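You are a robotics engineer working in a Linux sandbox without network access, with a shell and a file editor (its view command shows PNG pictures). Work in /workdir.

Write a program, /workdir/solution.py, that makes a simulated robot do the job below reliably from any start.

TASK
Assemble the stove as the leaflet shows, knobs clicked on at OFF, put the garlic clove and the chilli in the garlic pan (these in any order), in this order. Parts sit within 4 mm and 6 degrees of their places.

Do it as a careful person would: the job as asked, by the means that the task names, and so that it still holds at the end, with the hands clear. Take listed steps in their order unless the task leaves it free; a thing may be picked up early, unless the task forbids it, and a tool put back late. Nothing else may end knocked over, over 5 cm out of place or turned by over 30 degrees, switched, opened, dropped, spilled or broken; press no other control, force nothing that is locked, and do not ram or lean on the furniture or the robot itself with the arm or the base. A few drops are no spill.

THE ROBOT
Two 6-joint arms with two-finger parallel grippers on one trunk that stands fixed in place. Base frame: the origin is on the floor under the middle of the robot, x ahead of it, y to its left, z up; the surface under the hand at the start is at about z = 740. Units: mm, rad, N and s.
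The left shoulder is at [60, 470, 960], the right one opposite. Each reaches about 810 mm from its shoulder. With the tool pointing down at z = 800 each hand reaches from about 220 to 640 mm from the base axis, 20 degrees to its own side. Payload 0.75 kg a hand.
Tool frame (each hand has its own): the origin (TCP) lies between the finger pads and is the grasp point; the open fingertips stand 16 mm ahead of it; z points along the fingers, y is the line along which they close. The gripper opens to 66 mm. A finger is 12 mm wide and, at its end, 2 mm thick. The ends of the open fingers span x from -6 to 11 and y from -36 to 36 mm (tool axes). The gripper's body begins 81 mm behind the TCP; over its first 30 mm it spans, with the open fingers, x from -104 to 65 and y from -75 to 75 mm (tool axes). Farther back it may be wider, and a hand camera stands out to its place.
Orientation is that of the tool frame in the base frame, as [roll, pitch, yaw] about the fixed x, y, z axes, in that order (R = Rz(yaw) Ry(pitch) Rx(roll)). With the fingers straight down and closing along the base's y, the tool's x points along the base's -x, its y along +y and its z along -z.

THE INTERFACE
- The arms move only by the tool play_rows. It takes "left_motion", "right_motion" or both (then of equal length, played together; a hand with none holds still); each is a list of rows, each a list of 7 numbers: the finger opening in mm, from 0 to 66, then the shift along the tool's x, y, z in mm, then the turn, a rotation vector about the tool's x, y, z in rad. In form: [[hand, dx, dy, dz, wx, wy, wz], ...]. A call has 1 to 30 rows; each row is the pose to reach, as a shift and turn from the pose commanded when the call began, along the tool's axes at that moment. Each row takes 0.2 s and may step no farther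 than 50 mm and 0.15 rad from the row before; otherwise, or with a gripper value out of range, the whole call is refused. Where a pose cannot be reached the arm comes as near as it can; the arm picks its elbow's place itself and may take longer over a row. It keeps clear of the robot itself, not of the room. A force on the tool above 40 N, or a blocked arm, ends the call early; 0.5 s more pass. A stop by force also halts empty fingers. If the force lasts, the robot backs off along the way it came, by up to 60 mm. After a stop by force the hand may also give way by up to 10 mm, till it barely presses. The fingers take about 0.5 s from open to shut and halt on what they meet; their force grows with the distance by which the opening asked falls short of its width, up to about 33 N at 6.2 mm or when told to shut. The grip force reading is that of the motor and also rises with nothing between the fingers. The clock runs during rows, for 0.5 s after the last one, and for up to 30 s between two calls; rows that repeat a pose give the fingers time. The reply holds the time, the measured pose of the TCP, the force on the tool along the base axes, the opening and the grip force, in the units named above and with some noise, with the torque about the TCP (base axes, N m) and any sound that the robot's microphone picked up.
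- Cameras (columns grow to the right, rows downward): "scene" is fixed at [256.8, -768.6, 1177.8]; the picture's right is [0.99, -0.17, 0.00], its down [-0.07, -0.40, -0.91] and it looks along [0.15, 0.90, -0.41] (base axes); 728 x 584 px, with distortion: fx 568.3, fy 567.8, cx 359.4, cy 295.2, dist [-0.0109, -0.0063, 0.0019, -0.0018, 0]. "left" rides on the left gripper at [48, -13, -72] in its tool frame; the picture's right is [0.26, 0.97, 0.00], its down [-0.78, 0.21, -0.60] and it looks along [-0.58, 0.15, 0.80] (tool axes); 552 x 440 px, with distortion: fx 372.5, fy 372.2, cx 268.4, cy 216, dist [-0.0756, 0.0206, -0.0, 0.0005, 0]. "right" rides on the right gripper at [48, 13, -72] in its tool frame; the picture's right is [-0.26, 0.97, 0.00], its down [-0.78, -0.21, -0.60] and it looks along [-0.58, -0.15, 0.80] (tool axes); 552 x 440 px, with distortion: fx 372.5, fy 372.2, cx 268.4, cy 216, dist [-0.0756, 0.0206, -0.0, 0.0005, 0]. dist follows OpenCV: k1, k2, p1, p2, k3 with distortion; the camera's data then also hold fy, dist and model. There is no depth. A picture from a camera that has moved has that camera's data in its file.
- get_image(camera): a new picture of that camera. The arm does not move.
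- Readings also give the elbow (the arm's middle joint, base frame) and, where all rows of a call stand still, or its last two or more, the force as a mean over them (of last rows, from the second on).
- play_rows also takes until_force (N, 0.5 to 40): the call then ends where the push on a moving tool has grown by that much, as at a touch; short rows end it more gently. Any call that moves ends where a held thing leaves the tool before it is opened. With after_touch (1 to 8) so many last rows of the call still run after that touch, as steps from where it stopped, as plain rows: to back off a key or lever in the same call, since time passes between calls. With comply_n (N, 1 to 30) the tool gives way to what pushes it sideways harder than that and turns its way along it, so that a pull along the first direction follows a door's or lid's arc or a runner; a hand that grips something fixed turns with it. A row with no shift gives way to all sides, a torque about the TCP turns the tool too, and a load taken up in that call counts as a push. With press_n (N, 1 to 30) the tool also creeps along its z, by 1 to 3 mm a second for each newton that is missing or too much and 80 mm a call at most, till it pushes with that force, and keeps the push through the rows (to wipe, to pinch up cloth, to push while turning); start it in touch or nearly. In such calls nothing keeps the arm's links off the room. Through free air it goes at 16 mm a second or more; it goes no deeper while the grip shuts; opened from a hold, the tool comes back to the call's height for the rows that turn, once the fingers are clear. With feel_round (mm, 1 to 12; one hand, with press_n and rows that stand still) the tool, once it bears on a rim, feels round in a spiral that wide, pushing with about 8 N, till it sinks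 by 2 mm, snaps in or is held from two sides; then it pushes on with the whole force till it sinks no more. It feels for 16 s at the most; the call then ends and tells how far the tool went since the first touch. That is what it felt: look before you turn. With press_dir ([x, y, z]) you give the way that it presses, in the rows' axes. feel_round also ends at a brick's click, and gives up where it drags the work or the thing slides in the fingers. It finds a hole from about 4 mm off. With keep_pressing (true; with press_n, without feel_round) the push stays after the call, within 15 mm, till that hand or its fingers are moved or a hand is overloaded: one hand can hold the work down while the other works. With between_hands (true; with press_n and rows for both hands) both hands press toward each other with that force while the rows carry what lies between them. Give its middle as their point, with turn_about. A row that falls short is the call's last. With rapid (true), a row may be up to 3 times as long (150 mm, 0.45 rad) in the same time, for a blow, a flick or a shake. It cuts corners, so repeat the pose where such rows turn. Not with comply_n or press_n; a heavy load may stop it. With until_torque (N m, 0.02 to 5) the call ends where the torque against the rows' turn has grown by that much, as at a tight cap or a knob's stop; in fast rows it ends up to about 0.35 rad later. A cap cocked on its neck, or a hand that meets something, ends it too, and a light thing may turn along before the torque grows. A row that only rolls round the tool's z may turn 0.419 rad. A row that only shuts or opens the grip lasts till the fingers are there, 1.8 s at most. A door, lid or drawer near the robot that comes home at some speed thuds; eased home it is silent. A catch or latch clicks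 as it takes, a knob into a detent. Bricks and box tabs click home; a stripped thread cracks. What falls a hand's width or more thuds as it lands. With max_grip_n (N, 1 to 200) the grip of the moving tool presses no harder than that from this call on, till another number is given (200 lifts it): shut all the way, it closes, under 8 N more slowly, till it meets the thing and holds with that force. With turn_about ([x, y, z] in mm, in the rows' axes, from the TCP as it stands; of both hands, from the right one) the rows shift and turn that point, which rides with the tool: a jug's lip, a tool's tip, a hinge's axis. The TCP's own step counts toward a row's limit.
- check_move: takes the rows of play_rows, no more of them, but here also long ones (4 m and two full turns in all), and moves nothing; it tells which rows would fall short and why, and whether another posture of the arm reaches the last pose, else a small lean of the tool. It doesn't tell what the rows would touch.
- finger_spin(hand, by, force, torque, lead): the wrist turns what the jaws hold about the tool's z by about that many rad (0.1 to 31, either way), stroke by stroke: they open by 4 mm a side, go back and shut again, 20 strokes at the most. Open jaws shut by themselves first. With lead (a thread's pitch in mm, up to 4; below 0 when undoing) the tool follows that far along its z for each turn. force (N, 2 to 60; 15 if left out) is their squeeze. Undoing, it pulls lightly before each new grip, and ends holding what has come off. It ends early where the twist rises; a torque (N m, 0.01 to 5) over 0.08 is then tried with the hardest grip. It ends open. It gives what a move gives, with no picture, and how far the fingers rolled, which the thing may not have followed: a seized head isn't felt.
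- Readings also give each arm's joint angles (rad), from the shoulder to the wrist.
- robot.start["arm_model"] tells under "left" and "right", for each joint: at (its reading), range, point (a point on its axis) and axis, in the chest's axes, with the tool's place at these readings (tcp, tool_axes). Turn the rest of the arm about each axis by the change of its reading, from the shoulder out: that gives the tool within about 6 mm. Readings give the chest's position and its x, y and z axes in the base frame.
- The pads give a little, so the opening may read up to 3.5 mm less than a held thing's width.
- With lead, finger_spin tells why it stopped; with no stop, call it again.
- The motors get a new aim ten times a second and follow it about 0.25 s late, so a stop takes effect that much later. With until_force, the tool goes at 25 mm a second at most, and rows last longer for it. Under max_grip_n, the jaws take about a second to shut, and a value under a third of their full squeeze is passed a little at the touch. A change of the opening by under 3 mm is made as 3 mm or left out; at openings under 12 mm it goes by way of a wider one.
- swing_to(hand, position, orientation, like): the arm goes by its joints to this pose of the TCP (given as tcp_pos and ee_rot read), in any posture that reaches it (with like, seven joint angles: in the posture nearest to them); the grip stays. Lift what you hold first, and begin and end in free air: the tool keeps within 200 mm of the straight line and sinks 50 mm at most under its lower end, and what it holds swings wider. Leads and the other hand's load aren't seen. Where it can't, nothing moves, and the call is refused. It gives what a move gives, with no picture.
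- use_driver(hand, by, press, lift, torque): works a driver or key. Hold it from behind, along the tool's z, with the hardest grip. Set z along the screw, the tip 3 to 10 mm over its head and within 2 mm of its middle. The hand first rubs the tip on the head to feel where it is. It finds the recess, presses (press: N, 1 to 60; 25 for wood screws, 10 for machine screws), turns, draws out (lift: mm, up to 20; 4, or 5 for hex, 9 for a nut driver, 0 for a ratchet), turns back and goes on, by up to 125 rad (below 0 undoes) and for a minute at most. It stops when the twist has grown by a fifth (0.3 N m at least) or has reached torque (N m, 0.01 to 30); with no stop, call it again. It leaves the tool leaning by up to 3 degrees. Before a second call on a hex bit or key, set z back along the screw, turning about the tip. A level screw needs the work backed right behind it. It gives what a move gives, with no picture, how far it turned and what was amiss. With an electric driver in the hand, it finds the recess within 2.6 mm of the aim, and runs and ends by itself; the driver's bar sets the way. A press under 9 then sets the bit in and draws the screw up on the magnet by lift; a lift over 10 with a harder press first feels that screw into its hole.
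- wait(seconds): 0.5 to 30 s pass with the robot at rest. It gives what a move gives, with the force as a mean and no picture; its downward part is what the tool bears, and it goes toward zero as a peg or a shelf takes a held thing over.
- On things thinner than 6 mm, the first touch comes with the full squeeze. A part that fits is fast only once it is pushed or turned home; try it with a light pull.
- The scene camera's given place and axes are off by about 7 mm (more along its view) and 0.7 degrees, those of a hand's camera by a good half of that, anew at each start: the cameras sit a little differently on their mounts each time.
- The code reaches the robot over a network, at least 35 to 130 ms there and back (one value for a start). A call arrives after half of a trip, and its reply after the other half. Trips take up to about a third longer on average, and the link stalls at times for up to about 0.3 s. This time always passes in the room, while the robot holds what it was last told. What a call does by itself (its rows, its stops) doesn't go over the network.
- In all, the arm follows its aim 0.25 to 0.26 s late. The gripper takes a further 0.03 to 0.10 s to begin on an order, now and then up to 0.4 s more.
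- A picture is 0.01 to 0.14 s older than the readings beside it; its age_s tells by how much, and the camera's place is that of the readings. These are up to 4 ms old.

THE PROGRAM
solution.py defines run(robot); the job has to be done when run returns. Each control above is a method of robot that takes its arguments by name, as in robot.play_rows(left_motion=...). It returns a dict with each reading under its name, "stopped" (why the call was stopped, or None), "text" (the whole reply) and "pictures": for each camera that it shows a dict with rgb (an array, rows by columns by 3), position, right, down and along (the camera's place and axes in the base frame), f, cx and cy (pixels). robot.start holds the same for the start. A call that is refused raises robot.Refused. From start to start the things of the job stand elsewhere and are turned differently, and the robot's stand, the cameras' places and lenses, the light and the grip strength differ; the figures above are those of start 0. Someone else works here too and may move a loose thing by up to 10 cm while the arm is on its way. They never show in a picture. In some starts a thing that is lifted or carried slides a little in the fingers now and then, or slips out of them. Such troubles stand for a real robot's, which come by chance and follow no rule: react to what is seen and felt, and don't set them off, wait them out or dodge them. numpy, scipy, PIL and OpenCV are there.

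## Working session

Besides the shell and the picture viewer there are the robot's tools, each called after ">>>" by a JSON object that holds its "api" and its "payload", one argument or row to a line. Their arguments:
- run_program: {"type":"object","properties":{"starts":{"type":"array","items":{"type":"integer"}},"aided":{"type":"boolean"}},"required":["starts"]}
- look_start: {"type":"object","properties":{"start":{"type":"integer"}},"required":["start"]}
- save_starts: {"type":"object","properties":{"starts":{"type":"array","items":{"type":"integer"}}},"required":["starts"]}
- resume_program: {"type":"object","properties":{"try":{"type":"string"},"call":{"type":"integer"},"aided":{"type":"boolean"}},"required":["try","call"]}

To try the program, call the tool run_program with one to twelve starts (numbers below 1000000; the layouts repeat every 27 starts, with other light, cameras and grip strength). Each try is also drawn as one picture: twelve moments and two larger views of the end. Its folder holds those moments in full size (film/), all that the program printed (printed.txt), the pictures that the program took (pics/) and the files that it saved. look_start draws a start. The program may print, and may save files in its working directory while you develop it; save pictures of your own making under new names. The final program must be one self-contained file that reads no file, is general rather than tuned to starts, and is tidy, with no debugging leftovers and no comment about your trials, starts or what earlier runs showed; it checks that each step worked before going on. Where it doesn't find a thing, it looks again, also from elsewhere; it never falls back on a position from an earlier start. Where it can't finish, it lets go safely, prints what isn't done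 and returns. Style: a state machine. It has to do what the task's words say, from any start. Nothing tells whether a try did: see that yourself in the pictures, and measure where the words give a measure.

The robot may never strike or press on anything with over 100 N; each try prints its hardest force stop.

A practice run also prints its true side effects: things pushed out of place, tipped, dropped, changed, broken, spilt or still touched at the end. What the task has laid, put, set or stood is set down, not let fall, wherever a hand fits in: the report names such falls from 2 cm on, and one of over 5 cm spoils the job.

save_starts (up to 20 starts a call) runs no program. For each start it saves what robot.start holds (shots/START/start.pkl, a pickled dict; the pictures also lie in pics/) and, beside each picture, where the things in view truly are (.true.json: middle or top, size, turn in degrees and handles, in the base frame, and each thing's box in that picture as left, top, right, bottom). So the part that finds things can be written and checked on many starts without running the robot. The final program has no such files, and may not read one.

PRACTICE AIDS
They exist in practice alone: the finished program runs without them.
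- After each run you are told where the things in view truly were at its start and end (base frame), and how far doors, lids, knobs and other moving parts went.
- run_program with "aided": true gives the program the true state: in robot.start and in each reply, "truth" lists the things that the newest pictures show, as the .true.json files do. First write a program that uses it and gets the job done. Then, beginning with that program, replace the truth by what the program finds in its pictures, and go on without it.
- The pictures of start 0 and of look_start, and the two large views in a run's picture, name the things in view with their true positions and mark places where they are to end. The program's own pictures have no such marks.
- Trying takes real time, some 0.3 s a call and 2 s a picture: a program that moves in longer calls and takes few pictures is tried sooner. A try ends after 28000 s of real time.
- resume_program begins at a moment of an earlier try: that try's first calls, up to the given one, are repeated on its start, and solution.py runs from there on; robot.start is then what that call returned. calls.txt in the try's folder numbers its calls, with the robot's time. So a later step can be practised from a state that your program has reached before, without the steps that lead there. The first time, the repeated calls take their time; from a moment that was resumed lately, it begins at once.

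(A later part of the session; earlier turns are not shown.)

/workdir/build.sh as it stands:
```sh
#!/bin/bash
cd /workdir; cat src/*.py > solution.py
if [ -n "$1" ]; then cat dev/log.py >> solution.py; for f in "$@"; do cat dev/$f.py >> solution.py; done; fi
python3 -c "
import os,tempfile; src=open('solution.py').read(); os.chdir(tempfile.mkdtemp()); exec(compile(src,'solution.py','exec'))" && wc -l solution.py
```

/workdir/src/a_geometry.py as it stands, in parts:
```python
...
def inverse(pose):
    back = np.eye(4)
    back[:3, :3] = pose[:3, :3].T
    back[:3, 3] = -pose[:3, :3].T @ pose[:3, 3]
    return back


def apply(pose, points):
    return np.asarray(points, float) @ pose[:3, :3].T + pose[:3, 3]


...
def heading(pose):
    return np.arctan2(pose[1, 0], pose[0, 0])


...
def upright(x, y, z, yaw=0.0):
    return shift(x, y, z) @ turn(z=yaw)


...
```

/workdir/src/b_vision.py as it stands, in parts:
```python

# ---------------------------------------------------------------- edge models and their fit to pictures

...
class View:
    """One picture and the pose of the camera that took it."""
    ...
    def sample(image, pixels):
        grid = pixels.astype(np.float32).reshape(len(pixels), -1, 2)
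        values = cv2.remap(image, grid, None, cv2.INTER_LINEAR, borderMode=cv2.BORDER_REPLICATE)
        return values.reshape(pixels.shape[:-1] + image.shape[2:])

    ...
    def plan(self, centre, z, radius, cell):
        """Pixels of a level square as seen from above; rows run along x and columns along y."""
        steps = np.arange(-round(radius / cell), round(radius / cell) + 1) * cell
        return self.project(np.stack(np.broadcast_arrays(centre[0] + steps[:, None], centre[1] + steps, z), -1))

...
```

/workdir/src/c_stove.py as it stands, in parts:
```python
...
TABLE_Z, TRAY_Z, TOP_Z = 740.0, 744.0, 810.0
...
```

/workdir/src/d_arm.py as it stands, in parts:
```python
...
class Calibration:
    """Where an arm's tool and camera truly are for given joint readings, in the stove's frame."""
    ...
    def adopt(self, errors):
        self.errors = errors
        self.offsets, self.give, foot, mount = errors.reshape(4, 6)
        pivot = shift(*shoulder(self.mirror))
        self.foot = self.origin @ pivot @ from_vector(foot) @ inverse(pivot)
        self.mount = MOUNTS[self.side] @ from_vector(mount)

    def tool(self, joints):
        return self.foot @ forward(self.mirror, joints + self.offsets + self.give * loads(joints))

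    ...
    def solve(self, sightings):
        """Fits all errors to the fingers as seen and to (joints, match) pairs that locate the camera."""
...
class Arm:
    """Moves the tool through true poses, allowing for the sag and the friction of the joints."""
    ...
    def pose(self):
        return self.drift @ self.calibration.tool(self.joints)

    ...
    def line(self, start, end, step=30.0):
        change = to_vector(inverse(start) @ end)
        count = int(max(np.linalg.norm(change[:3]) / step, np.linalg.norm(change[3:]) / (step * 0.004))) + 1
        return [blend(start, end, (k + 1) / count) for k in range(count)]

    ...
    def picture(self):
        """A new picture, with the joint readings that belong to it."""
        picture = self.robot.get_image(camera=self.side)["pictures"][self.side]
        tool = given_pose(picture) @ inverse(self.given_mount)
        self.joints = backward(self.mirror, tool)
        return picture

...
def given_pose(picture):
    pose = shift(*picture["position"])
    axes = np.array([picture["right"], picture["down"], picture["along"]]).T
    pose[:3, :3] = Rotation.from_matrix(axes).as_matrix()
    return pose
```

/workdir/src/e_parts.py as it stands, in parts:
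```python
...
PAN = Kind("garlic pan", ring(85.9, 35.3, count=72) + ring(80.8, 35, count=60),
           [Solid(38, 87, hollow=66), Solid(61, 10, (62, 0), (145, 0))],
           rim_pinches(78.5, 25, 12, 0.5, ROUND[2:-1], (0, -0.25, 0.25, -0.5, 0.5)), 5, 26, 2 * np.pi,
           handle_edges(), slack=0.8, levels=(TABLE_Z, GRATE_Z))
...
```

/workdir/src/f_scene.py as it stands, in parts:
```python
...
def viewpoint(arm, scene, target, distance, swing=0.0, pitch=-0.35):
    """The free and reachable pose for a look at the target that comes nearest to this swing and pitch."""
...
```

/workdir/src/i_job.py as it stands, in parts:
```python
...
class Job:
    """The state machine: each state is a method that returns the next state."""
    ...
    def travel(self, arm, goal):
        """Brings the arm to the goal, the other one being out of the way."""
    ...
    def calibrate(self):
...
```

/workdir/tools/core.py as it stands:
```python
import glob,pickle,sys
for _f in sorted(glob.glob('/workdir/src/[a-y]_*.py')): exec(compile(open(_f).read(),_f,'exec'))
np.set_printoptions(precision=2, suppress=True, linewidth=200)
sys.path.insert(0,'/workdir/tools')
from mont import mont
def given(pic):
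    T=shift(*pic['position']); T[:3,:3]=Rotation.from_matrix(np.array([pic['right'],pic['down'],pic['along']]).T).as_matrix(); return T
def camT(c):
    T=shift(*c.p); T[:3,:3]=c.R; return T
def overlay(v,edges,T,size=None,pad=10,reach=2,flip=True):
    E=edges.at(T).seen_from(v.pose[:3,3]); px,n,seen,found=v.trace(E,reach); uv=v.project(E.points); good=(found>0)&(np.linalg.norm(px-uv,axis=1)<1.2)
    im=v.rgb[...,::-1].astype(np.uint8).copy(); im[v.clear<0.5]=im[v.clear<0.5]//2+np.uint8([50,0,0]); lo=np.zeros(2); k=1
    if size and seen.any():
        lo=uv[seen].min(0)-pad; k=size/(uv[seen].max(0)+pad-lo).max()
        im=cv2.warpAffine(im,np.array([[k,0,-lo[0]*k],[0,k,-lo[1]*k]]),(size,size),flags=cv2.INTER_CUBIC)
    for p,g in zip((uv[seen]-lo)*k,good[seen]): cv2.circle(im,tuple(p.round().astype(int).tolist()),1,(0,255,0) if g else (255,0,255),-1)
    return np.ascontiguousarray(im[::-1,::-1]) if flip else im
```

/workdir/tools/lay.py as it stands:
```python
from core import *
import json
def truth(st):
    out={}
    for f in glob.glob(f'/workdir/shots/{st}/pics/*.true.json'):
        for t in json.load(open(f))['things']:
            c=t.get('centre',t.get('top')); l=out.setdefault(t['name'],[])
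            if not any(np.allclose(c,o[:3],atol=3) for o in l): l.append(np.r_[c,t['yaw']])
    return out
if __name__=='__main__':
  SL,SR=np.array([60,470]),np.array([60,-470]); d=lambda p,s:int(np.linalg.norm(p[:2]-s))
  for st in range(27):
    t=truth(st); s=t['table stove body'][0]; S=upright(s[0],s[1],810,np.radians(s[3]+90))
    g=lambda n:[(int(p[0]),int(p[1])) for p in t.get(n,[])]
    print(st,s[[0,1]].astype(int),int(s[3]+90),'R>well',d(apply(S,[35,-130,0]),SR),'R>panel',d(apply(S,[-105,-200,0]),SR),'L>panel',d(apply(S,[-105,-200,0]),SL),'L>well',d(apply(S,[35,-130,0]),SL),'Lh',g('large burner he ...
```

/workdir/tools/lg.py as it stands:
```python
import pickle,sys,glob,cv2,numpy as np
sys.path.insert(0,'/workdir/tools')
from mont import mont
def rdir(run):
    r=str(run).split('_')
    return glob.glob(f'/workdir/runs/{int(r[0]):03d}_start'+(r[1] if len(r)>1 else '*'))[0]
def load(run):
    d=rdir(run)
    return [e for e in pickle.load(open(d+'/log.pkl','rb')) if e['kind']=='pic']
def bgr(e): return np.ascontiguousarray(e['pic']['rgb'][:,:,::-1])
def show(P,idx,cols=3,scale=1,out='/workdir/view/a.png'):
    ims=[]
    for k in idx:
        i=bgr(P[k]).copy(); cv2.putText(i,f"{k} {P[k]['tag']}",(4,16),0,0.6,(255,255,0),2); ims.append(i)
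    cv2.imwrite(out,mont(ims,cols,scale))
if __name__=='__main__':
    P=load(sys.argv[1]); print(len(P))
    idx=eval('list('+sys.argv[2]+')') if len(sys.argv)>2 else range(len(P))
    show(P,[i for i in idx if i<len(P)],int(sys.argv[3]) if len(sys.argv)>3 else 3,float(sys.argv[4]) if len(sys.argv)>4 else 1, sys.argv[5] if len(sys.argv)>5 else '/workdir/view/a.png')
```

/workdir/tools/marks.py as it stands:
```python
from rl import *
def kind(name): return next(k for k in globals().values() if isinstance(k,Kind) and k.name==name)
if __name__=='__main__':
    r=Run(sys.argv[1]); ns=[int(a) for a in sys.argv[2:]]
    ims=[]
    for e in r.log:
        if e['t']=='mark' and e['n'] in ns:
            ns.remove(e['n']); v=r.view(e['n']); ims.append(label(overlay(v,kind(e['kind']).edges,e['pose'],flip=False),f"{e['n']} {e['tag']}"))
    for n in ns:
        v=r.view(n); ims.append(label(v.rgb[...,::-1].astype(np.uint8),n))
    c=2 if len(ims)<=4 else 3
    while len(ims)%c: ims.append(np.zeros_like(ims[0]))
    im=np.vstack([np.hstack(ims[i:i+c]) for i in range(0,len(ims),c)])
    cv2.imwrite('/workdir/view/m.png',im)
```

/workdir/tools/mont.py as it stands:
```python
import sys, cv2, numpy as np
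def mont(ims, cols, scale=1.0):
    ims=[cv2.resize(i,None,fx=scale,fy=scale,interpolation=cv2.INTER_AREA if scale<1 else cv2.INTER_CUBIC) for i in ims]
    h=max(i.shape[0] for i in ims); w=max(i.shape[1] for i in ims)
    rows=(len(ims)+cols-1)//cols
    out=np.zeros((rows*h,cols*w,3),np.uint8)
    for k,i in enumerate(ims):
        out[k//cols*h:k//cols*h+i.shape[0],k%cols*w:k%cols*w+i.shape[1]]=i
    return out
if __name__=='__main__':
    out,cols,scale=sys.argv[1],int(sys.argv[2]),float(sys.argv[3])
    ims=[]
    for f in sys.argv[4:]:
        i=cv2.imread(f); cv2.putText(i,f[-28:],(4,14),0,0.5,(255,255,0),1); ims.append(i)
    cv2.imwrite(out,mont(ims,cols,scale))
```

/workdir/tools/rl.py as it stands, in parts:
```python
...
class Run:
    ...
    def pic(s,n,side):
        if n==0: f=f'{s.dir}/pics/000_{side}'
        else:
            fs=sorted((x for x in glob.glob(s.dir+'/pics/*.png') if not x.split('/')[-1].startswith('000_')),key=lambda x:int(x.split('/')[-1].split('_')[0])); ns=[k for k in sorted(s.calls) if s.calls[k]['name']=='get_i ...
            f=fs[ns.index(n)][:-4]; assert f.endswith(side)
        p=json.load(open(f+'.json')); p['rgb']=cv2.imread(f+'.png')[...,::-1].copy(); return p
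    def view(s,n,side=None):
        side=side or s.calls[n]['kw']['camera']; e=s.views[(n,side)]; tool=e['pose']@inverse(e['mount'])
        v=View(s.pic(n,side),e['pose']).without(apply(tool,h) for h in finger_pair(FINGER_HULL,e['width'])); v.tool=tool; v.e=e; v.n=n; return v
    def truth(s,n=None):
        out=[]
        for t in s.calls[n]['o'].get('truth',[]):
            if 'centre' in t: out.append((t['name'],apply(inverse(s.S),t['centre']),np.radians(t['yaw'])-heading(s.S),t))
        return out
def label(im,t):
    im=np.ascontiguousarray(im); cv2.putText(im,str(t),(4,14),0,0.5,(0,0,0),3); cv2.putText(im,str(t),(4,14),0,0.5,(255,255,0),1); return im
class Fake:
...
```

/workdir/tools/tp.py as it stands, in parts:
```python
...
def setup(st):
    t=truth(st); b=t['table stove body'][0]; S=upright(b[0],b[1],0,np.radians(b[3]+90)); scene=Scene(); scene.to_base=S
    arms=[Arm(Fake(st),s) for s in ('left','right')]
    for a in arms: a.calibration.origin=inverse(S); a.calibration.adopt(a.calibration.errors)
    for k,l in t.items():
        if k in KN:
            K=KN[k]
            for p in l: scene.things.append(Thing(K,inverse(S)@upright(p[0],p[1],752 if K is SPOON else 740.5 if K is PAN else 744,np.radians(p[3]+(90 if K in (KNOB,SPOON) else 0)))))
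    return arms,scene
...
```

View /workdir/view/m.png

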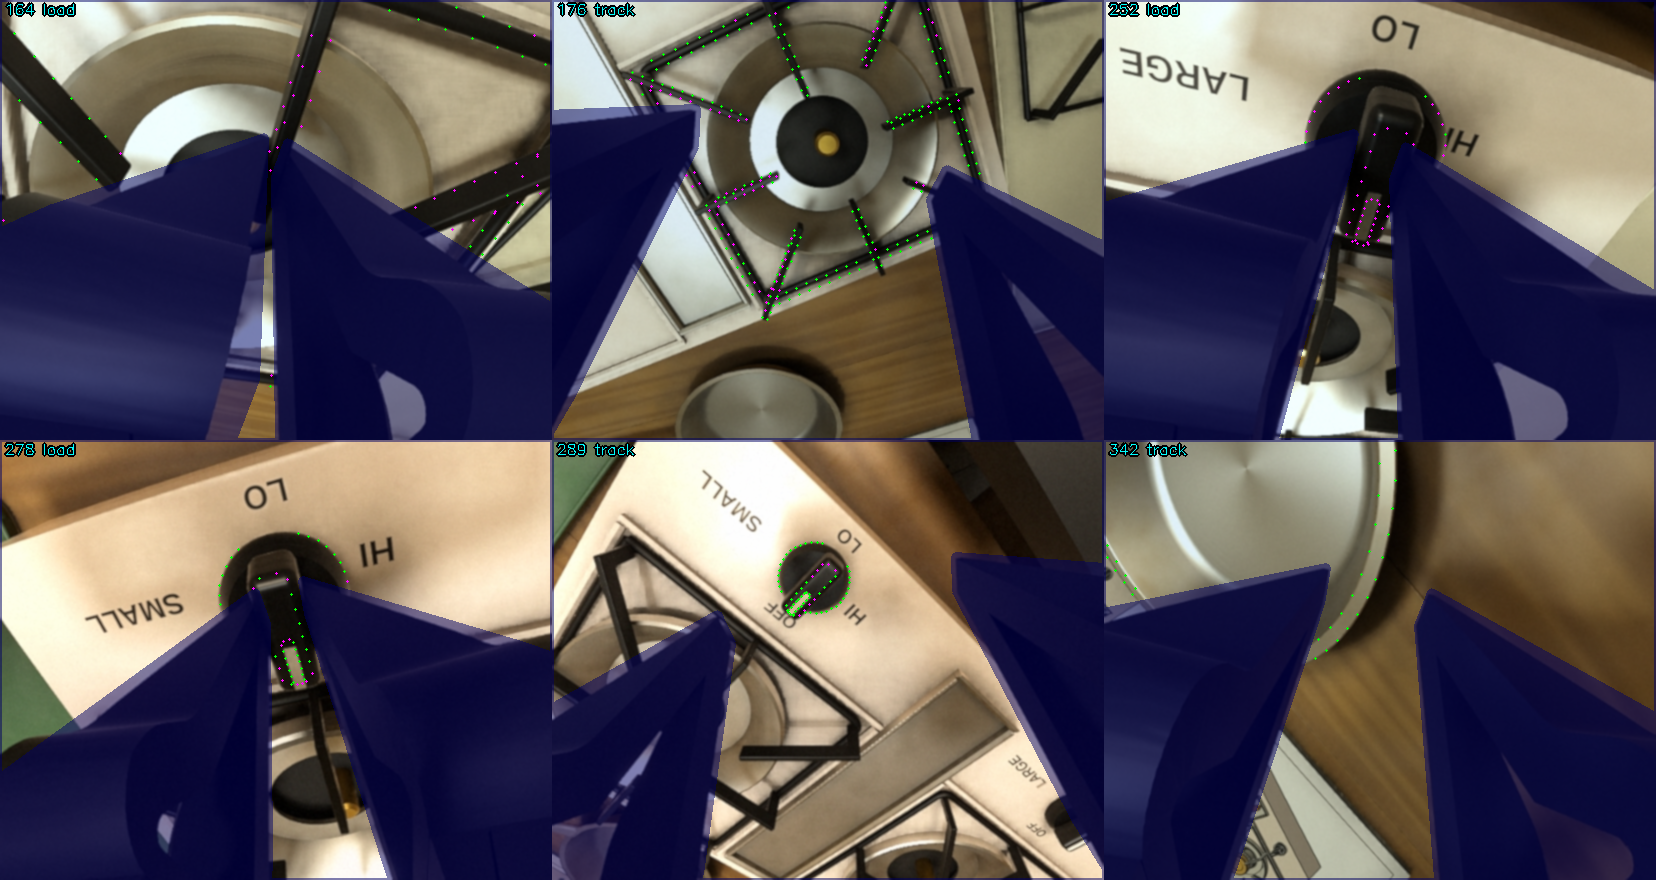

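```bash
cd /workdir/tools && cat > t31.py <<'EOF'
from rl import *
for rn in ('14_0','14_18'):
    r=Run(rn); last=None
    for n in sorted(r.calls):
        for t in r.calls[n]['o'].get('truth',[]) or []:
            if t['name']=='stirring spoon':
                s={k:v for k,v in t.items() if k not in('box','name','camera','picture','boxes')}
                if s!=last: print(rn,n,s)
                last=s
print(sorted({t['name'] for c in r.calls.values() for t in c['o'].get('truth',[]) or []}))
EOF
python3 t31.py | cut -c1-220; grep -n "spoon" ../runs/014_start0/out.txt | cut -c1-100; python3 marks.py 14_18 326 340
```

```text
14_0 1 {'centre': [575.0, -262.0, 757.0], 'size': [44.0, 219.0, 11.0], 'yaw': -91.0, 'tilt': 0, 'foot_top_z': [752.0, 763.0]}
14_0 298 {'centre': [575.0, -262.0, 758.0], 'size': [44.0, 219.0, 11.0], 'yaw': -90.0, 'tilt': 0, 'foot_top_z': [752.0, 763.0]}
14_0 299 {'centre': [573.0, -262.0, 774.0], 'size': [44.0, 219.0, 11.0], 'yaw': -90.0, 'tilt': 0, 'foot_top_z': [768.0, 780.0]}
14_0 300 {'centre': [400.0, 128.0, 877.0], 'size': [44.0, 219.0, 11.0], 'yaw': 2.0, 'tilt': 1, 'foot_top_z': [871.0, 883.0]}
14_0 302 {'centre': [402.0, 126.0, 856.0], 'size': [44.0, 219.0, 11.0], 'yaw': 1.0, 'tilt': 1, 'foot_top_z': [848.0, 864.0]}
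14_0 303 {'centre': [402.0, 126.0, 854.0], 'size': [44.0, 219.0, 11.0], 'yaw': 1.0, 'tilt': 1, 'foot_top_z': [846.0, 863.0]}
14_0 304 {'centre': [402.0, 129.0, 858.0], 'size': [44.0, 219.0, 11.0], 'yaw': 1.0, 'tilt': 1, 'foot_top_z': [851.0, 865.0]}
14_0 305 {'centre': [400.0, 127.0, 855.0], 'size': [44.0, 219.0, 11.0], 'yaw': 1.0, 'tilt': 1, 'foot_top_z': [847.0, 863.0]}
14_0 306 {'centre': [401.0, 128.0, 853.0], 'size': [44.0, 219.0, 11.0], 'yaw': 1.0, 'tilt': 1, 'foot_top_z': [846.0, 861.0]}
14_0 307 {'centre': [400.0, 128.0, 854.0], 'size': [44.0, 219.0, 11.0], 'yaw': 1.0, 'tilt': 1, 'foot_top_z': [846.0, 862.0]}
14_0 308 {'centre': [399.0, 128.0, 854.0], 'size': [44.0, 219.0, 11.0], 'yaw': 1.0, 'tilt': 1, 'foot_top_z': [846.0, 862.0]}
14_0 309 {'centre': [400.0, 128.0, 850.0], 'size': [44.0, 219.0, 11.0], 'yaw': 1.0, 'tilt': 0, 'foot_top_z': [844.0, 855.0]}
14_0 310 {'centre': [399.0, 126.0, 850.0], 'size': [44.0, 219.0, 11.0], 'yaw': 1.0, 'tilt': 1, 'foot_top_z': [844.0, 857.0]}
14_0 311 {'centre': [399.0, 127.0, 850.0], 'size': [44.0, 219.0, 11.0], 'yaw': 1.0, 'tilt': 1, 'foot_top_z': [844.0, 857.0]}
14_0 312 {'centre': [401.0, 128.0, 850.0], 'size': [44.0, 219.0, 11.0], 'yaw': 1.0, 'tilt': 0, 'foot_top_z': [844.0, 855.0]}
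14_0 313 {'centre': [401.0, 128.0, 849.0], 'size': [44.0, 219.0, 11.0], 'yaw': 1.0, 'tilt': 0, 'foot_top_z': [844.0, 855.0]}
14_0 322 {'centre': [402.0, 128.0, 850.0], 'size': [44.0, 219.0, 11.0], 'yaw': 1.0, 'tilt': 0, 'foot_top_z': [844.0, 856.0]}
14_0 323 {'centre': [401.0, 129.0, 870.0], 'size': [44.0, 219.0, 11.0], 'yaw': 1.0, 'tilt': 0, 'foot_top_z': [864.0, 875.0]}
14_0 324 {'centre': [428.0, 287.0, 848.0], 'size': [44.0, 219.0, 11.0], 'yaw': -89.0, 'tilt': 0, 'foot_top_z': [842.0, 855.0]}
14_0 325 {'centre': [428.0, 287.0, 848.0], 'size': [44.0, 219.0, 11.0], 'yaw': -89.0, 'tilt': 0, 'foot_top_z': [842.0, 854.0]}
14_0 326 {'centre': [429.0, 288.0, 834.0], 'size': [44.0, 219.0, 11.0], 'yaw': -89.0, 'tilt': 2, 'foot_top_z': [825.0, 842.0]}
14_0 328 {'centre': [429.0, 287.0, 832.0], 'size': [44.0, 219.0, 11.0], 'yaw': -88.0, 'tilt': 2, 'foot_top_z': [823.0, 841.0]}
14_0 329 {'centre': [428.0, 288.0, 832.0], 'size': [44.0, 219.0, 11.0], 'yaw': -88.0, 'tilt': 2, 'foot_top_z': [823.0, 841.0]}
14_0 330 {'centre': [428.0, 288.0, 825.0], 'size': [44.0, 219.0, 11.0], 'yaw': -88.0, 'tilt': 2, 'foot_top_z': [815.0, 835.0]}
14_0 331 {'centre': [428.0, 288.0, 821.0], 'size': [44.0, 219.0, 11.0], 'yaw': -88.0, 'tilt': 2, 'foot_top_z': [811.0, 830.0]}
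14_0 332 {'centre': [429.0, 288.0, 820.0], 'size': [44.0, 219.0, 11.0], 'yaw': -88.0, 'tilt': 2, 'foot_top_z': [811.0, 829.0]}
14_0 333 {'centre': [429.0, 288.0, 816.0], 'size': [44.0, 219.0, 11.0], 'yaw': -89.0, 'tilt': 0, 'foot_top_z': [811.0, 822.0]}
14_18 1 {'centre': [531.0, -408.0, 757.0], 'size': [44.0, 219.0, 11.0], 'yaw': -90.0, 'tilt': 0, 'foot_top_z': [752.0, 763.0]}
14_18 67 {'centre': [530.0, -408.0, 757.0], 'size': [44.0, 219.0, 11.0], 'yaw': -90.0, 'tilt': 0, 'foot_top_z': [752.0, 763.0]}
14_18 295 {'centre': [531.0, -408.0, 758.0], 'size': [44.0, 219.0, 11.0], 'yaw': -90.0, 'tilt': 0, 'foot_top_z': [752.0, 763.0]}
14_18 296 {'centre': [532.0, -409.0, 780.0], 'size': [44.0, 219.0, 11.0], 'yaw': -90.0, 'tilt': 0, 'foot_top_z': [774.0, 786.0]}
14_18 297 {'centre': [355.0, -21.0, 872.0], 'size': [44.0, 219.0, 11.0], 'yaw': 6.0, 'tilt': 1, 'foot_top_z': [864.0, 879.0]}
14_18 299 {'centre': [362.0, -25.0, 857.0], 'size': [44.0, 219.0, 11.0], 'yaw': 5.0, 'tilt': 1, 'foot_top_z': [850.0, 864.0]}
14_18 300 {'centre': [362.0, -24.0, 855.0], 'size': [44.0, 219.0, 11.0], 'yaw': 5.0, 'tilt': 1, 'foot_top_z': [848.0, 862.0]}
14_18 301 {'centre': [361.0, -26.0, 853.0], 'size': [44.0, 219.0, 11.0], 'yaw': 5.0, 'tilt': 1, 'foot_top_z': [845.0, 861.0]}
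14_18 302 {'centre': [361.0, -25.0, 854.0], 'size': [44.0, 219.0, 11.0], 'yaw': 6.0, 'tilt': 1, 'foot_top_z': [846.0, 862.0]}
14_18 303 {'centre': [361.0, -23.0, 857.0], 'size': [44.0, 219.0, 11.0], 'yaw': 5.0, 'tilt': 1, 'foot_top_z': [850.0, 864.0]}
14_18 304 {'centre': [362.0, -23.0, 858.0], 'size': [44.0, 219.0, 11.0], 'yaw': 6.0, 'tilt': 1, 'foot_top_z': [851.0, 865.0]}
14_18 305 {'centre': [362.0, -22.0, 853.0], 'size': [44.0, 219.0, 11.0], 'yaw': 5.0, 'tilt': 1, 'foot_top_z': [847.0, 860.0]}
14_18 306 {'centre': [362.0, -23.0, 849.0], 'size': [44.0, 219.0, 11.0], 'yaw': 5.0, 'tilt': 0, 'foot_top_z': [844.0, 855.0]}
14_18 320 {'centre': [361.0, -22.0, 850.0], 'size': [44.0, 219.0, 11.0], 'yaw': 5.0, 'tilt': 0, 'foot_top_z': [844.0, 855.0]}
14_18 321 {'centre': [362.0, -23.0, 870.0], 'size': [44.0, 219.0, 11.0], 'yaw': 5.0, 'tilt': 0, 'foot_top_z': [863.0, 876.0]}
14_18 322 {'centre': [371.0, 143.0, 846.0], 'size': [44.0, 219.0, 11.0], 'yaw': -84.0, 'tilt': 4, 'foot_top_z': [834.0, 859.0]}
14_18 324 {'centre': [372.0, 141.0, 832.0], 'size': [44.0, 219.0, 11.0], 'yaw': -83.0, 'tilt': 2, 'foot_top_z': [823.0, 841.0]}
14_18 325 {'centre': [370.0, 141.0, 832.0], 'size': [44.0, 219.0, 11.0], 'yaw': -84.0, 'tilt': 2, 'foot_top_z': [823.0, 841.0]}
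14_18 327 {'centre': [372.0, 139.0, 828.0], 'size': [44.0, 219.0, 11.0], 'yaw': -84.0, 'tilt': 2, 'foot_top_z': [819.0, 837.0]}
14_18 328 {'centre': [371.0, 139.0, 831.0], 'size': [44.0, 219.0, 11.0], 'yaw': -84.0, 'tilt': 2, 'foot_top_z': [822.0, 840.0]}
14_18 329 {'centre': [370.0, 140.0, 829.0], 'size': [44.0, 219.0, 11.0], 'yaw': -84.0, 'tilt': 2, 'foot_top_z': [820.0, 837.0]}
14_18 330 {'centre': [371.0, 139.0, 829.0], 'size': [44.0, 219.0, 11.0], 'yaw': -84.0, 'tilt': 2, 'foot_top_z': [820.0, 838.0]}
14_18 331 {'centre': [372.0, 139.0, 829.0], 'size': [44.0, 219.0, 11.0], 'yaw': -84.0, 'tilt': 2, 'foot_top_z': [820.0, 839.0]}
14_18 332 {'centre': [370.0, 139.0, 822.0], 'size': [44.0, 219.0, 11.0], 'yaw': -84.0, 'tilt': 2, 'foot_top_z': [813.0, 831.0]}
14_18 333 {'centre': [371.0, 139.0, 818.0], 'size': [44.0, 219.0, 11.0], 'yaw': -84.0, 'tilt': 1, 'foot_top_z': [811.0, 826.0]}
14_18 334 {'centre': [371.0, 139.0, 817.0], 'size': [44.0, 219.0, 11.0], 'yaw': -84.0, 'tilt': 0, 'foot_top_z': [811.0, 822.0]}
14_18 335 {'centre': [371.0, 139.0, 816.0], 'size': [44.0, 219.0, 11.0], 'yaw': -84.0, 'tilt': 0, 'foot_top_z': [811.0, 822.0]}
['burner parts tray', 'chilli', 'drip bowl', 'garlic clove', 'garlic pan', 'grate tray', 'large burner cap', 'large burner head', 'pan', 'pan support', 'small burner cap', 'small burner head', 'stirring spoon', 'stove kn
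3:SURVEY large burner head 0.97 (-104.0 -315.5 744.3|-0.2 -0.1 -0); small burner cap 1.00 (-106.3 -3
106:#290 t=602 PLAN spoon in its rest try 1 right cost 2.6 tilt 18 from (138.3 -550.8 753.1|-0.5 -0.
116:#316 t=644 PLAN spoon in its rest try 2 left cost 0.8 tilt 1 from (-31.3 -157.9 845.4|0.0 -0.7 9
```

View /workdir/view/m.png

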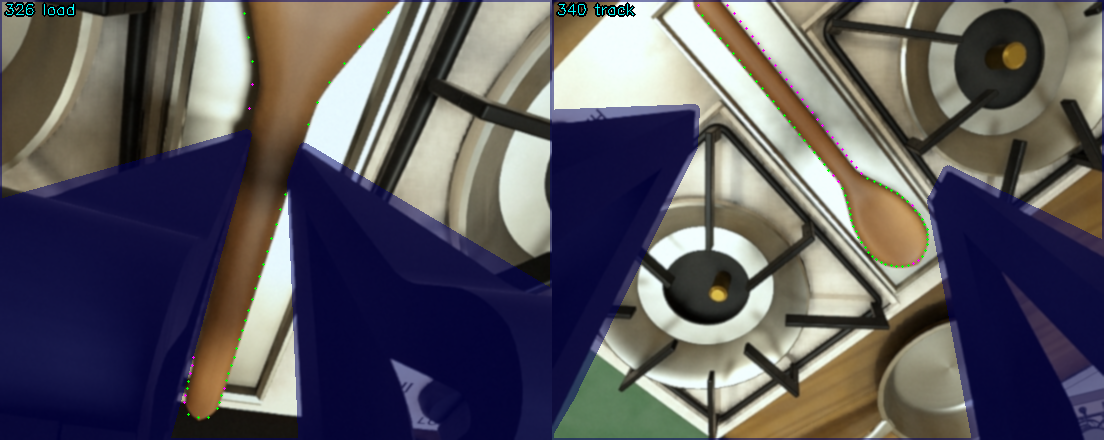

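```bash
cd /workdir/tools && cat > t32.py <<'EOF'
from tp import *
ims=[]
for st in (0,4,15,18,23,9):
    s=Fake(st).start; p=s['pictures']['scene']; t=truth(st); b=t['table stove body'][0]; S=upright(b[0],b[1],0,np.radians(b[3]+90))
    v=View(p,inverse(S)@given_pose(p))
    px=v.plan((200,-200),741,560,2.8); im=(v.sample(v.rgb,px)*(v.sample(v.clear,px)[...,None]))[::-1,::-1,::-1].astype(np.uint8).copy()
    for x in range(-300,800,100):
        r=int(200-(x-200)/2.8); cv2.line(im,(0,r),(8,r),(0,255,255)); cv2.putText(im,str(x),(10,r+4),0,.35,(0,255,255))
        c=int(200-(x-400+200)/2.8); cv2.line(im,(c,392),(c,400),(0,255,255)); cv2.putText(im,str(x-400),(c-12,388),0,.35,(0,255,255))
    ims.append(label(im,st))
cv2.imwrite('/workdir/view/m.png',np.vstack([np.hstack(ims[:3]),np.hstack(ims[3:])]))
for st in range(27):
    arms,scene=setup(st); print(st,[ (t.pose[:2,3].round().tolist(),round(np.degrees(heading(t.pose)))) for t in scene.things if t.kind is PAN],end='; ')
EOF
python3 t32.py
```

```text
0 [([287.0, -35.0], -92)]; 1 [([288.0, 95.0], -86)]; 2 [([296.0, 29.0], -91)]; 3 [([263.0, 10.0], -86)]; 4 [([247.0, 15.0], -89)]; 5 [([258.0, -15.0], -93)]; 6 [([277.0, -5.0], -94)]; 7 [([303.0, 6.0], -84)]; 8 [([289.0, -23.0], -91)]; 9 [([267.0, -11.0], -94)]; 10 [([256.0, -16.0], -88)]; 11 [([280.0, 8.0], -90)]; 12 [([298.0, 28.0], -88)]; 13 [([270.0, -11.0], -89)]; 14 [([306.0, 20.0], -93)]; 15 [([246.0, 33.0], -89)]; 16 [([251.0, -22.0], -89)]; 17 [([264.0, -1.0], -92)]; 18 [([288.0, -49.0], -98)]; 19 [([281.0, 26.0], -95)]; 20 [([262.0, 8.0], -92)]; 21 [([300.0, 37.0], -93)]; 22 [([298.0, -24.0], -93)]; 23 [([257.0, -178.0], 85)]; 24 [([299.0, -3.0], -90)]; 25 [([291.0, 28.0], -86)]; 26 [([282.0, -12.0], -94)]; 
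```

View /workdir/view/m.png

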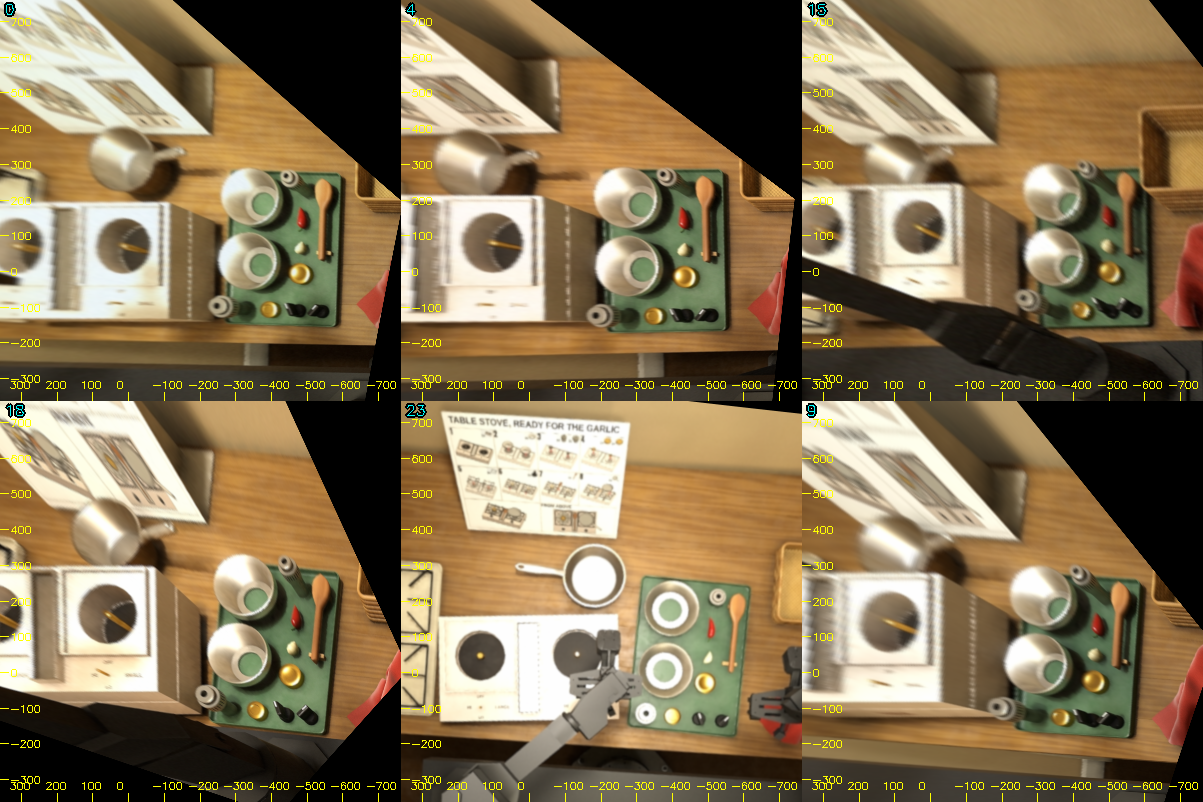

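```bash
cd /workdir/tools && cat core.py | head -40; cat > t33.py <<'EOF'
from rl import *
import scipy.optimize as so
import core
def recal2(r,side):
    a=Arm(Fake(r.start),side); ks=[k for k,s in sorted(r.views) if s==side]
    # calibration shots: until first gap
    first=[k for k in ks if k<=(20 if side=='left' else 36)]
    shots=[(r.pic(k,side),r.views[(k,side)]['joints']) for k in first]
    c=a.calibration; c.origin=r.views[(ks[-1],side)]['foot']; c.adopt(c.errors)
    keep={}
    def ls(*x,**k): keep['r']=so.least_squares(*x,**k); return keep['r']
    Calibration.solve.__globals__['least_squares']=ls
    n=calibrate(a,shots); J=keep['r'].jac
    return a,np.linalg.inv(J.T@J),first,n
def cov(c,C,joints,point):
    e0=c.errors.copy(); T0=c.tool(joints)@c.mount; p=apply(inverse(T0),point); J=[]
    for k in range(24):
        c.adopt(e0+np.eye(24)[k]*c.SPREAD*1e-3); J.append((apply(c.tool(joints)@c.mount,p)-point)/1e-3)
    c.adopt(e0); J=np.array(J).T
    return np.sqrt(np.diag(J@C@J.T))
if __name__=='__main__':
  for rn in sys.argv[1:]:
    r=Run(rn)
    for side in ('right','left'):
        a,C,first,n=recal2(r,side); print(rn,side,first,n,a.calibration.errors[:6]*1e3,a.calibration.errors[6:12]*1e3)
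        for e in r.log:
            if e['t']=='mark' and (e['n'],side) in r.views and e['pose'][2,3]>780:
                j=r.views[(e['n'],side)]['joints']; v=a.view(r.pic(e['n'],side),j); pt=e['pose'][:3,3]
                d=r.views[(e['n'],side)]['pose']@inverse(v.pose)
                T=[p for nm,p,y,t in r.truth(e['n']) if nm==e['kind']]
                t=min(T,key=lambda p:np.linalg.norm(p-pt)) if T else pt
                print('  ',e['n'],e['kind'][:12],'q',np.round(j[3:],1),'sd',cov(a.calibration,C,j,pt),'raw err',(apply(inverse(d),pt)-t)[:2],'after drift',(pt-t)[:2])
EOF
python3 t33.py 14_18 10_18 2>&1 | cut -c1-170
```

```text
import glob,pickle,sys
for _f in sorted(glob.glob('/workdir/src/[a-y]_*.py')): exec(compile(open(_f).read(),_f,'exec'))
np.set_printoptions(precision=2, suppress=True, linewidth=200)
sys.path.insert(0,'/workdir/tools')
from mont import mont
def given(pic):
    T=shift(*pic['position']); T[:3,:3]=Rotation.from_matrix(np.array([pic['right'],pic['down'],pic['along']]).T).as_matrix(); return T
def camT(c):
    T=shift(*c.p); T[:3,:3]=c.R; return T
def overlay(v,edges,T,size=None,pad=10,reach=2,flip=True):
    E=edges.at(T).seen_from(v.pose[:3,3]); px,n,seen,found=v.trace(E,reach); uv=v.project(E.points); good=(found>0)&(np.linalg.norm(px-uv,axis=1)<1.2)
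    im=v.rgb[...,::-1].astype(np.uint8).copy(); im[v.clear<0.5]=im[v.clear<0.5]//2+np.uint8([50,0,0]); lo=np.zeros(2); k=1
    if size and seen.any():
        lo=uv[seen].min(0)-pad; k=size/(uv[seen].max(0)+pad-lo).max()
        im=cv2.warpAffine(im,np.array([[k,0,-lo[0]*k],[0,k,-lo[1]*k]]),(size,size),flags=cv2.INTER_CUBIC)
    for p,g in zip((uv[seen]-lo)*k,good[seen]): cv2.circle(im,tuple(p.round().astype(int).tolist()),1,(0,255,0) if g else (255,0,255),-1)
    return np.ascontiguousarray(im[::-1,::-1]) if flip else im
14_18 right [0, 25, 27, 29, 31, 33, 35] 6 [ -0.02 -18.84   9.43  46.   -39.08 -11.91] [ -0.     0.6    0.18 -14.17  -8.1   -0.  ]
   70 drip bowl q [ 0.8  1.3 -0.4] sd [1.47 0.88 1.  ] raw err [-0.28 -0.26] after drift [ 0.75 -2.01]
   83 drip bowl q [-0.   1.8  0. ] sd [0.53 0.69 1.16] raw err [1.16 1.1 ] after drift [0.41 0.11]
   122 drip bowl q [ 0.9  0.9 -0.1] sd [0.82 1.   1.23] raw err [-3.5   5.62] after drift [-2.64  5.34]
   128 drip bowl q [ 0.9  0.9 -0.2] sd [0.89 1.04 1.25] raw err [-1.49 -0.6 ] after drift [-0.52 -0.97]
   138 drip bowl q [-0.   1.6  0. ] sd [0.83 0.76 1.72] raw err [ 0.49 -0.29] after drift [ 0.14 -0.64]
   223 stove knob q [-0.   1.1 -1.9] sd [0.59 0.56 0.96] raw err [3.52 2.04] after drift [3.61 1.93]
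   234 stove knob q [-0.   1.7  0. ] sd [0.53 0.67 1.28] raw err [1.25 0.8 ] after drift [ 0.27 -0.37]
   275 stove knob q [-0.   1.3  1. ] sd [0.83 0.56 1.35] raw err [0.83 2.46] after drift [ 0.9  -0.15]
   278 stove knob q [0.  1.4 1. ] sd [0.88 0.65 1.47] raw err [0.21 2.98] after drift [ 0.01 -0.3 ]
   289 stove knob q [-0.   1.8  0.1] sd [0.83 0.72 1.55] raw err [2.25 1.36] after drift [3.14 0.8 ]
   298 stirring spo q [-0.   1.4 -0.7] sd [0.78 0.61 1.52] raw err [2.3 1.7] after drift [0.27 0.81]
   309 stirring spo q [-0.   1.8  0. ] sd [0.55 0.59 1.28] raw err [0.81 2.69] after drift [0.25 1.78]
14_18 left [0, 5, 7, 9, 11, 13, 15, 18, 20] 9 [-0.   -2.24 -8.58 -1.07 49.26 24.42] [ 0.    0.18 -0.26 -1.67 -8.1  -0.  ]
   86 drip bowl q [ 1.   0.8 -0.3] sd [0.75 0.93 0.75] raw err [0.37 0.67] after drift [0.57 0.42]
   94 drip bowl q [ 0.8  1.1 -0.7] sd [1.26 0.82 0.67] raw err [-0.03  3.84] after drift [-0.04  3.17]
   98 drip bowl q [ 0.9  1.  -0.8] sd [1.36 0.84 0.69] raw err [0.5  2.74] after drift [0.69 2.13]
   108 drip bowl q [0.  1.5 0. ] sd [0.47 0.39 0.31] raw err [ 0.28 -0.89] after drift [ 0.38 -0.3 ]
   162 pan support q [-0.   0.9  0.7] sd [0.48 0.5  0.43] raw err [ 0.03 -0.61] after drift [ 0.02 -0.36]
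   164 pan support q [-0.   0.9  0.7] sd [0.54 0.57 0.48] raw err [ 0.28 -0.55] after drift [ 0.28 -0.26]
   176 pan support q [0.  1.6 0. ] sd [0.46 0.36 0.28] raw err [ 0.33 -1.07] after drift [ 0.45 -1.44]
   190 pan support q [-0.   1.3 -0.6] sd [0.38 0.31 0.34] raw err [0.55 0.02] after drift [0.54 0.08]
   196 pan support q [-0.   1.3 -0.6] sd [0.4  0.32 0.35] raw err [0.95 0.17] after drift [0.96 0.26]
   208 pan support q [0.  1.8 0. ] sd [0.32 0.37 0.34] raw err [ 0.49 -0.38] after drift [ 0.49 -0.46]
   238 stove knob q [-0.   1.5 -2.1] sd [0.6  0.48 0.46] raw err [ 1.21 -0.46] after drift [-0.17 -0.85]
   250 stove knob q [-0.   0.9  0.9] sd [0.51 0.91 0.61] raw err [ 1.15 -1.22] after drift [ 1.16 -0.39]
   252 stove knob q [-0.   0.8  0.9] sd [0.57 0.99 0.64] raw err [ 1.71 -1.44] after drift [ 1.74 -0.51]
   262 stove knob q [0.  1.4 0. ] sd [0.53 0.94 0.49] raw err [ 0.53 -1.22] after drift [ 0.27 -0.69]
   312 stirring spo q [-0.   1.5 -0.5] sd [0.43 0.3  0.37] raw err [0.05 1.99] after drift [0.01 2.01]
   323 stirring spo q [-0.   1.  -2.2] sd [0.42 0.49 0.32] raw err [1.2  0.16] after drift [1.15 0.36]
   326 stirring spo q [-0.1  0.9 -2.1] sd [0.43 0.55 0.35] raw err [ 0.49 -0.82] after drift [ 0.46 -0.58]
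   340 stirring spo q [0.  1.8 0. ] sd [0.33 0.43 0.25] raw err [ 4.26 -0.01] after drift [4.21 0.11]
10_18 right [0, 25, 27, 29, 31, 33, 35] 6 [ -0.01 -17.26   8.21  46.08 -38.36 -11.38] [ -0.     0.73   0.12 -13.36  -8.99   0.  ]
   69 drip bowl q [ 0.8  1.2 -0.6] sd [1.28 0.8  0.9 ] raw err [-3.59  6.7 ] after drift [-2.09  5.43]
   83 drip bowl q [ 0.8  1.2 -0.6] sd [1.48 0.89 0.97] raw err [-1.36  3.03] after drift [0.27 1.35]
   116 drip bowl q [ 0.9  0.9 -0.1] sd [0.84 0.91 1.17] raw err [-4.43  9.45] after drift [-3.57  9.11]
   122 drip bowl q [ 0.9  0.9 -0.2] sd [0.9  0.95 1.22] raw err [-3.08  8.08] after drift [-2.15  7.68]
   131 drip bowl q [ 0.9  0.9 -0.2] sd [1.03 0.96 1.18] raw err [-3.7   8.25] after drift [-2.56  7.9 ]
   139 large burner q [-0.   1.2 -0.1] sd [0.46 0.44 0.86] raw err [0.52 0.94] after drift [0.44 0.41]
   151 large burner q [-0.   1.2 -0.1] sd [0.42 0.4  0.8 ] raw err [0.26 0.27] after drift [0.09 0.04]
   187 small burner q [-0.1  1.4  0. ] sd [0.99 0.82 1.63] raw err [1.27 1.  ] after drift [0.91 0.5 ]
   189 small burner q [-0.1  1.4  0. ] sd [1.   0.86 1.65] raw err [0.35 0.8 ] after drift [0.01 0.27]
   201 small burner q [-0.   1.3  0.1] sd [0.81 0.78 1.52] raw err [1.   1.35] after drift [0.84 0.93]
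   213 large burner q [-0.   1.2 -0.1] sd [0.52 0.48 0.94] raw err [1.6  1.71] after drift [1.28 1.29]
   224 large burner q [-0.   1.1 -0.1] sd [0.45 0.42 0.8 ] raw err [1.52 2.03] after drift [1.5  1.83]
   226 large burner q [-0.1  1.   0.2] sd [0.45 0.42 0.73] raw err [1.56 1.93] after drift [1.93 1.71]
   233 large burner q [-0.   0.9 -0.1] sd [0.5  0.46 0.82] raw err [1.44 1.78] after drift [1.36 1.42]
   246 large burner q [-0.   0.9 -0.2] sd [0.45 0.42 0.69] raw err [1.19 2.32] after drift [1.43 2.13]
   280 small burner q [0.  1.4 2.6] sd [1.04 0.87 1.62] raw err [3.34 4.33] after drift [3.   3.88]
   282 small burner q [0.  1.4 2.6] sd [1.07 0.93 1.67] raw err [3.5 4.8] after drift [3.18 4.3 ]
   293 small burner q [0.  1.5 2.6] sd [1.11 0.94 1.67] raw err [3.51 5.34] after drift [3.2  4.92]
10_18 left [0, 5, 7, 9, 11, 13, 15, 18, 20] 9 [-0.   -3.54 -7.42 -0.94 49.02 26.33] [-0.    0.2  -0.13 -1.9  -9.49 -0.  ]
   86 drip bowl q [ 0.9  0.8 -0.2] sd [0.74 0.86 0.75] raw err [-0.01  0.59] after drift [0.35 0.34]
   95 drip bowl q [ 0.8  1.1 -0.7] sd [1.2  0.84 0.68] raw err [ 0.5 -4.6] after drift [ 0.52 -4.67]
   98 drip bowl q [ 0.9  1.  -0.8] sd [1.29 0.84 0.69] raw err [ 0.38 -3.6 ] after drift [ 0.39 -3.59]
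   104 drip bowl q [ 0.8  1.2 -0.8] sd [1.29 0.97 0.76] raw err [1.85 1.99] after drift [2.13 1.61]
   154 large burner q [-0.   1.2 -0.1] sd [0.5  0.44 0.44] raw err [-0.29  0.28] after drift [-0.31  0.35]
   161 large burner q [-0.   0.8  0.1] sd [0.49 0.44 0.42] raw err [ 0.82 -0.7 ] after drift [ 0.84 -0.57]
   163 large burner q [-0.   0.7  0.1] sd [0.54 0.48 0.45] raw err [ 0.34 -0.33] after drift [ 0.37 -0.17]
   176 large burner q [-0.   0.8  0.1] sd [0.53 0.48 0.43] raw err [ 1.08 -0.65] after drift [ 1.13 -0.5 ]
   249 large burner q [ 0.   1.5 -0.1] sd [0.51 0.36 0.46] raw err [ 0.8  -0.55] after drift [ 0.89 -0.91]
   259 large burner q [-0.   0.9  0.1] sd [0.48 0.42 0.39] raw err [ 0.89 -0.53] after drift [ 0.86 -0.4 ]
   262 large burner q [-0.   0.8  0.1] sd [0.54 0.48 0.44] raw err [ 0.68 -0.78] after drift [ 0.67 -0.61]
   269 large burner q [-0.   0.9  0.1] sd [0.45 0.4  0.37] raw err [ 1.92 -0.72] after drift [ 1.93 -0.6 ]
```

```bash
cd /workdir && cat > dev/calib.py <<'EOF'
def main(robot):
    job = Job(robot); job.calibrate()
    V = {"right": [((-50, -160), 280, s, p) for s, p in ((-2.6, -.1), (-2.0, .3), (-1.4, -.2), (1.4, .3), (2.0, -.2), (2.6, .2))]
                  + [((0, -150), 260, s, p) for s, p in ((2.6, -.5), (1.6, -.5), (-1.6, .6), (-2.6, -.5))],
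         "left": [((0, y), 280, s, p) for y, s, p in ((-100, -2.6, -.1), (100, -2.0, .3), (-100, -1.4, -.5), (-100, 1.4, .5), (100, 2.0, -.2), (-100, 2.6, .2),
                  (100, 2.6, -.5), (100, 1.6, .6), (100, -1.6, .6), (100, -2.6, -.5))]}
    for arm in job.arms[::-1]:
        for (x, y), d, s, p in V[arm.side]:
            pose = viewpoint(arm, job.scene, np.array([x, y, TOP_Z]), d, s, p)
            if pose is not None:
                job.travel(arm, pose); arm.view(arm.picture(), arm.joints)
EOF
./build.sh trace calib
```

```text
1592 solution.py
```

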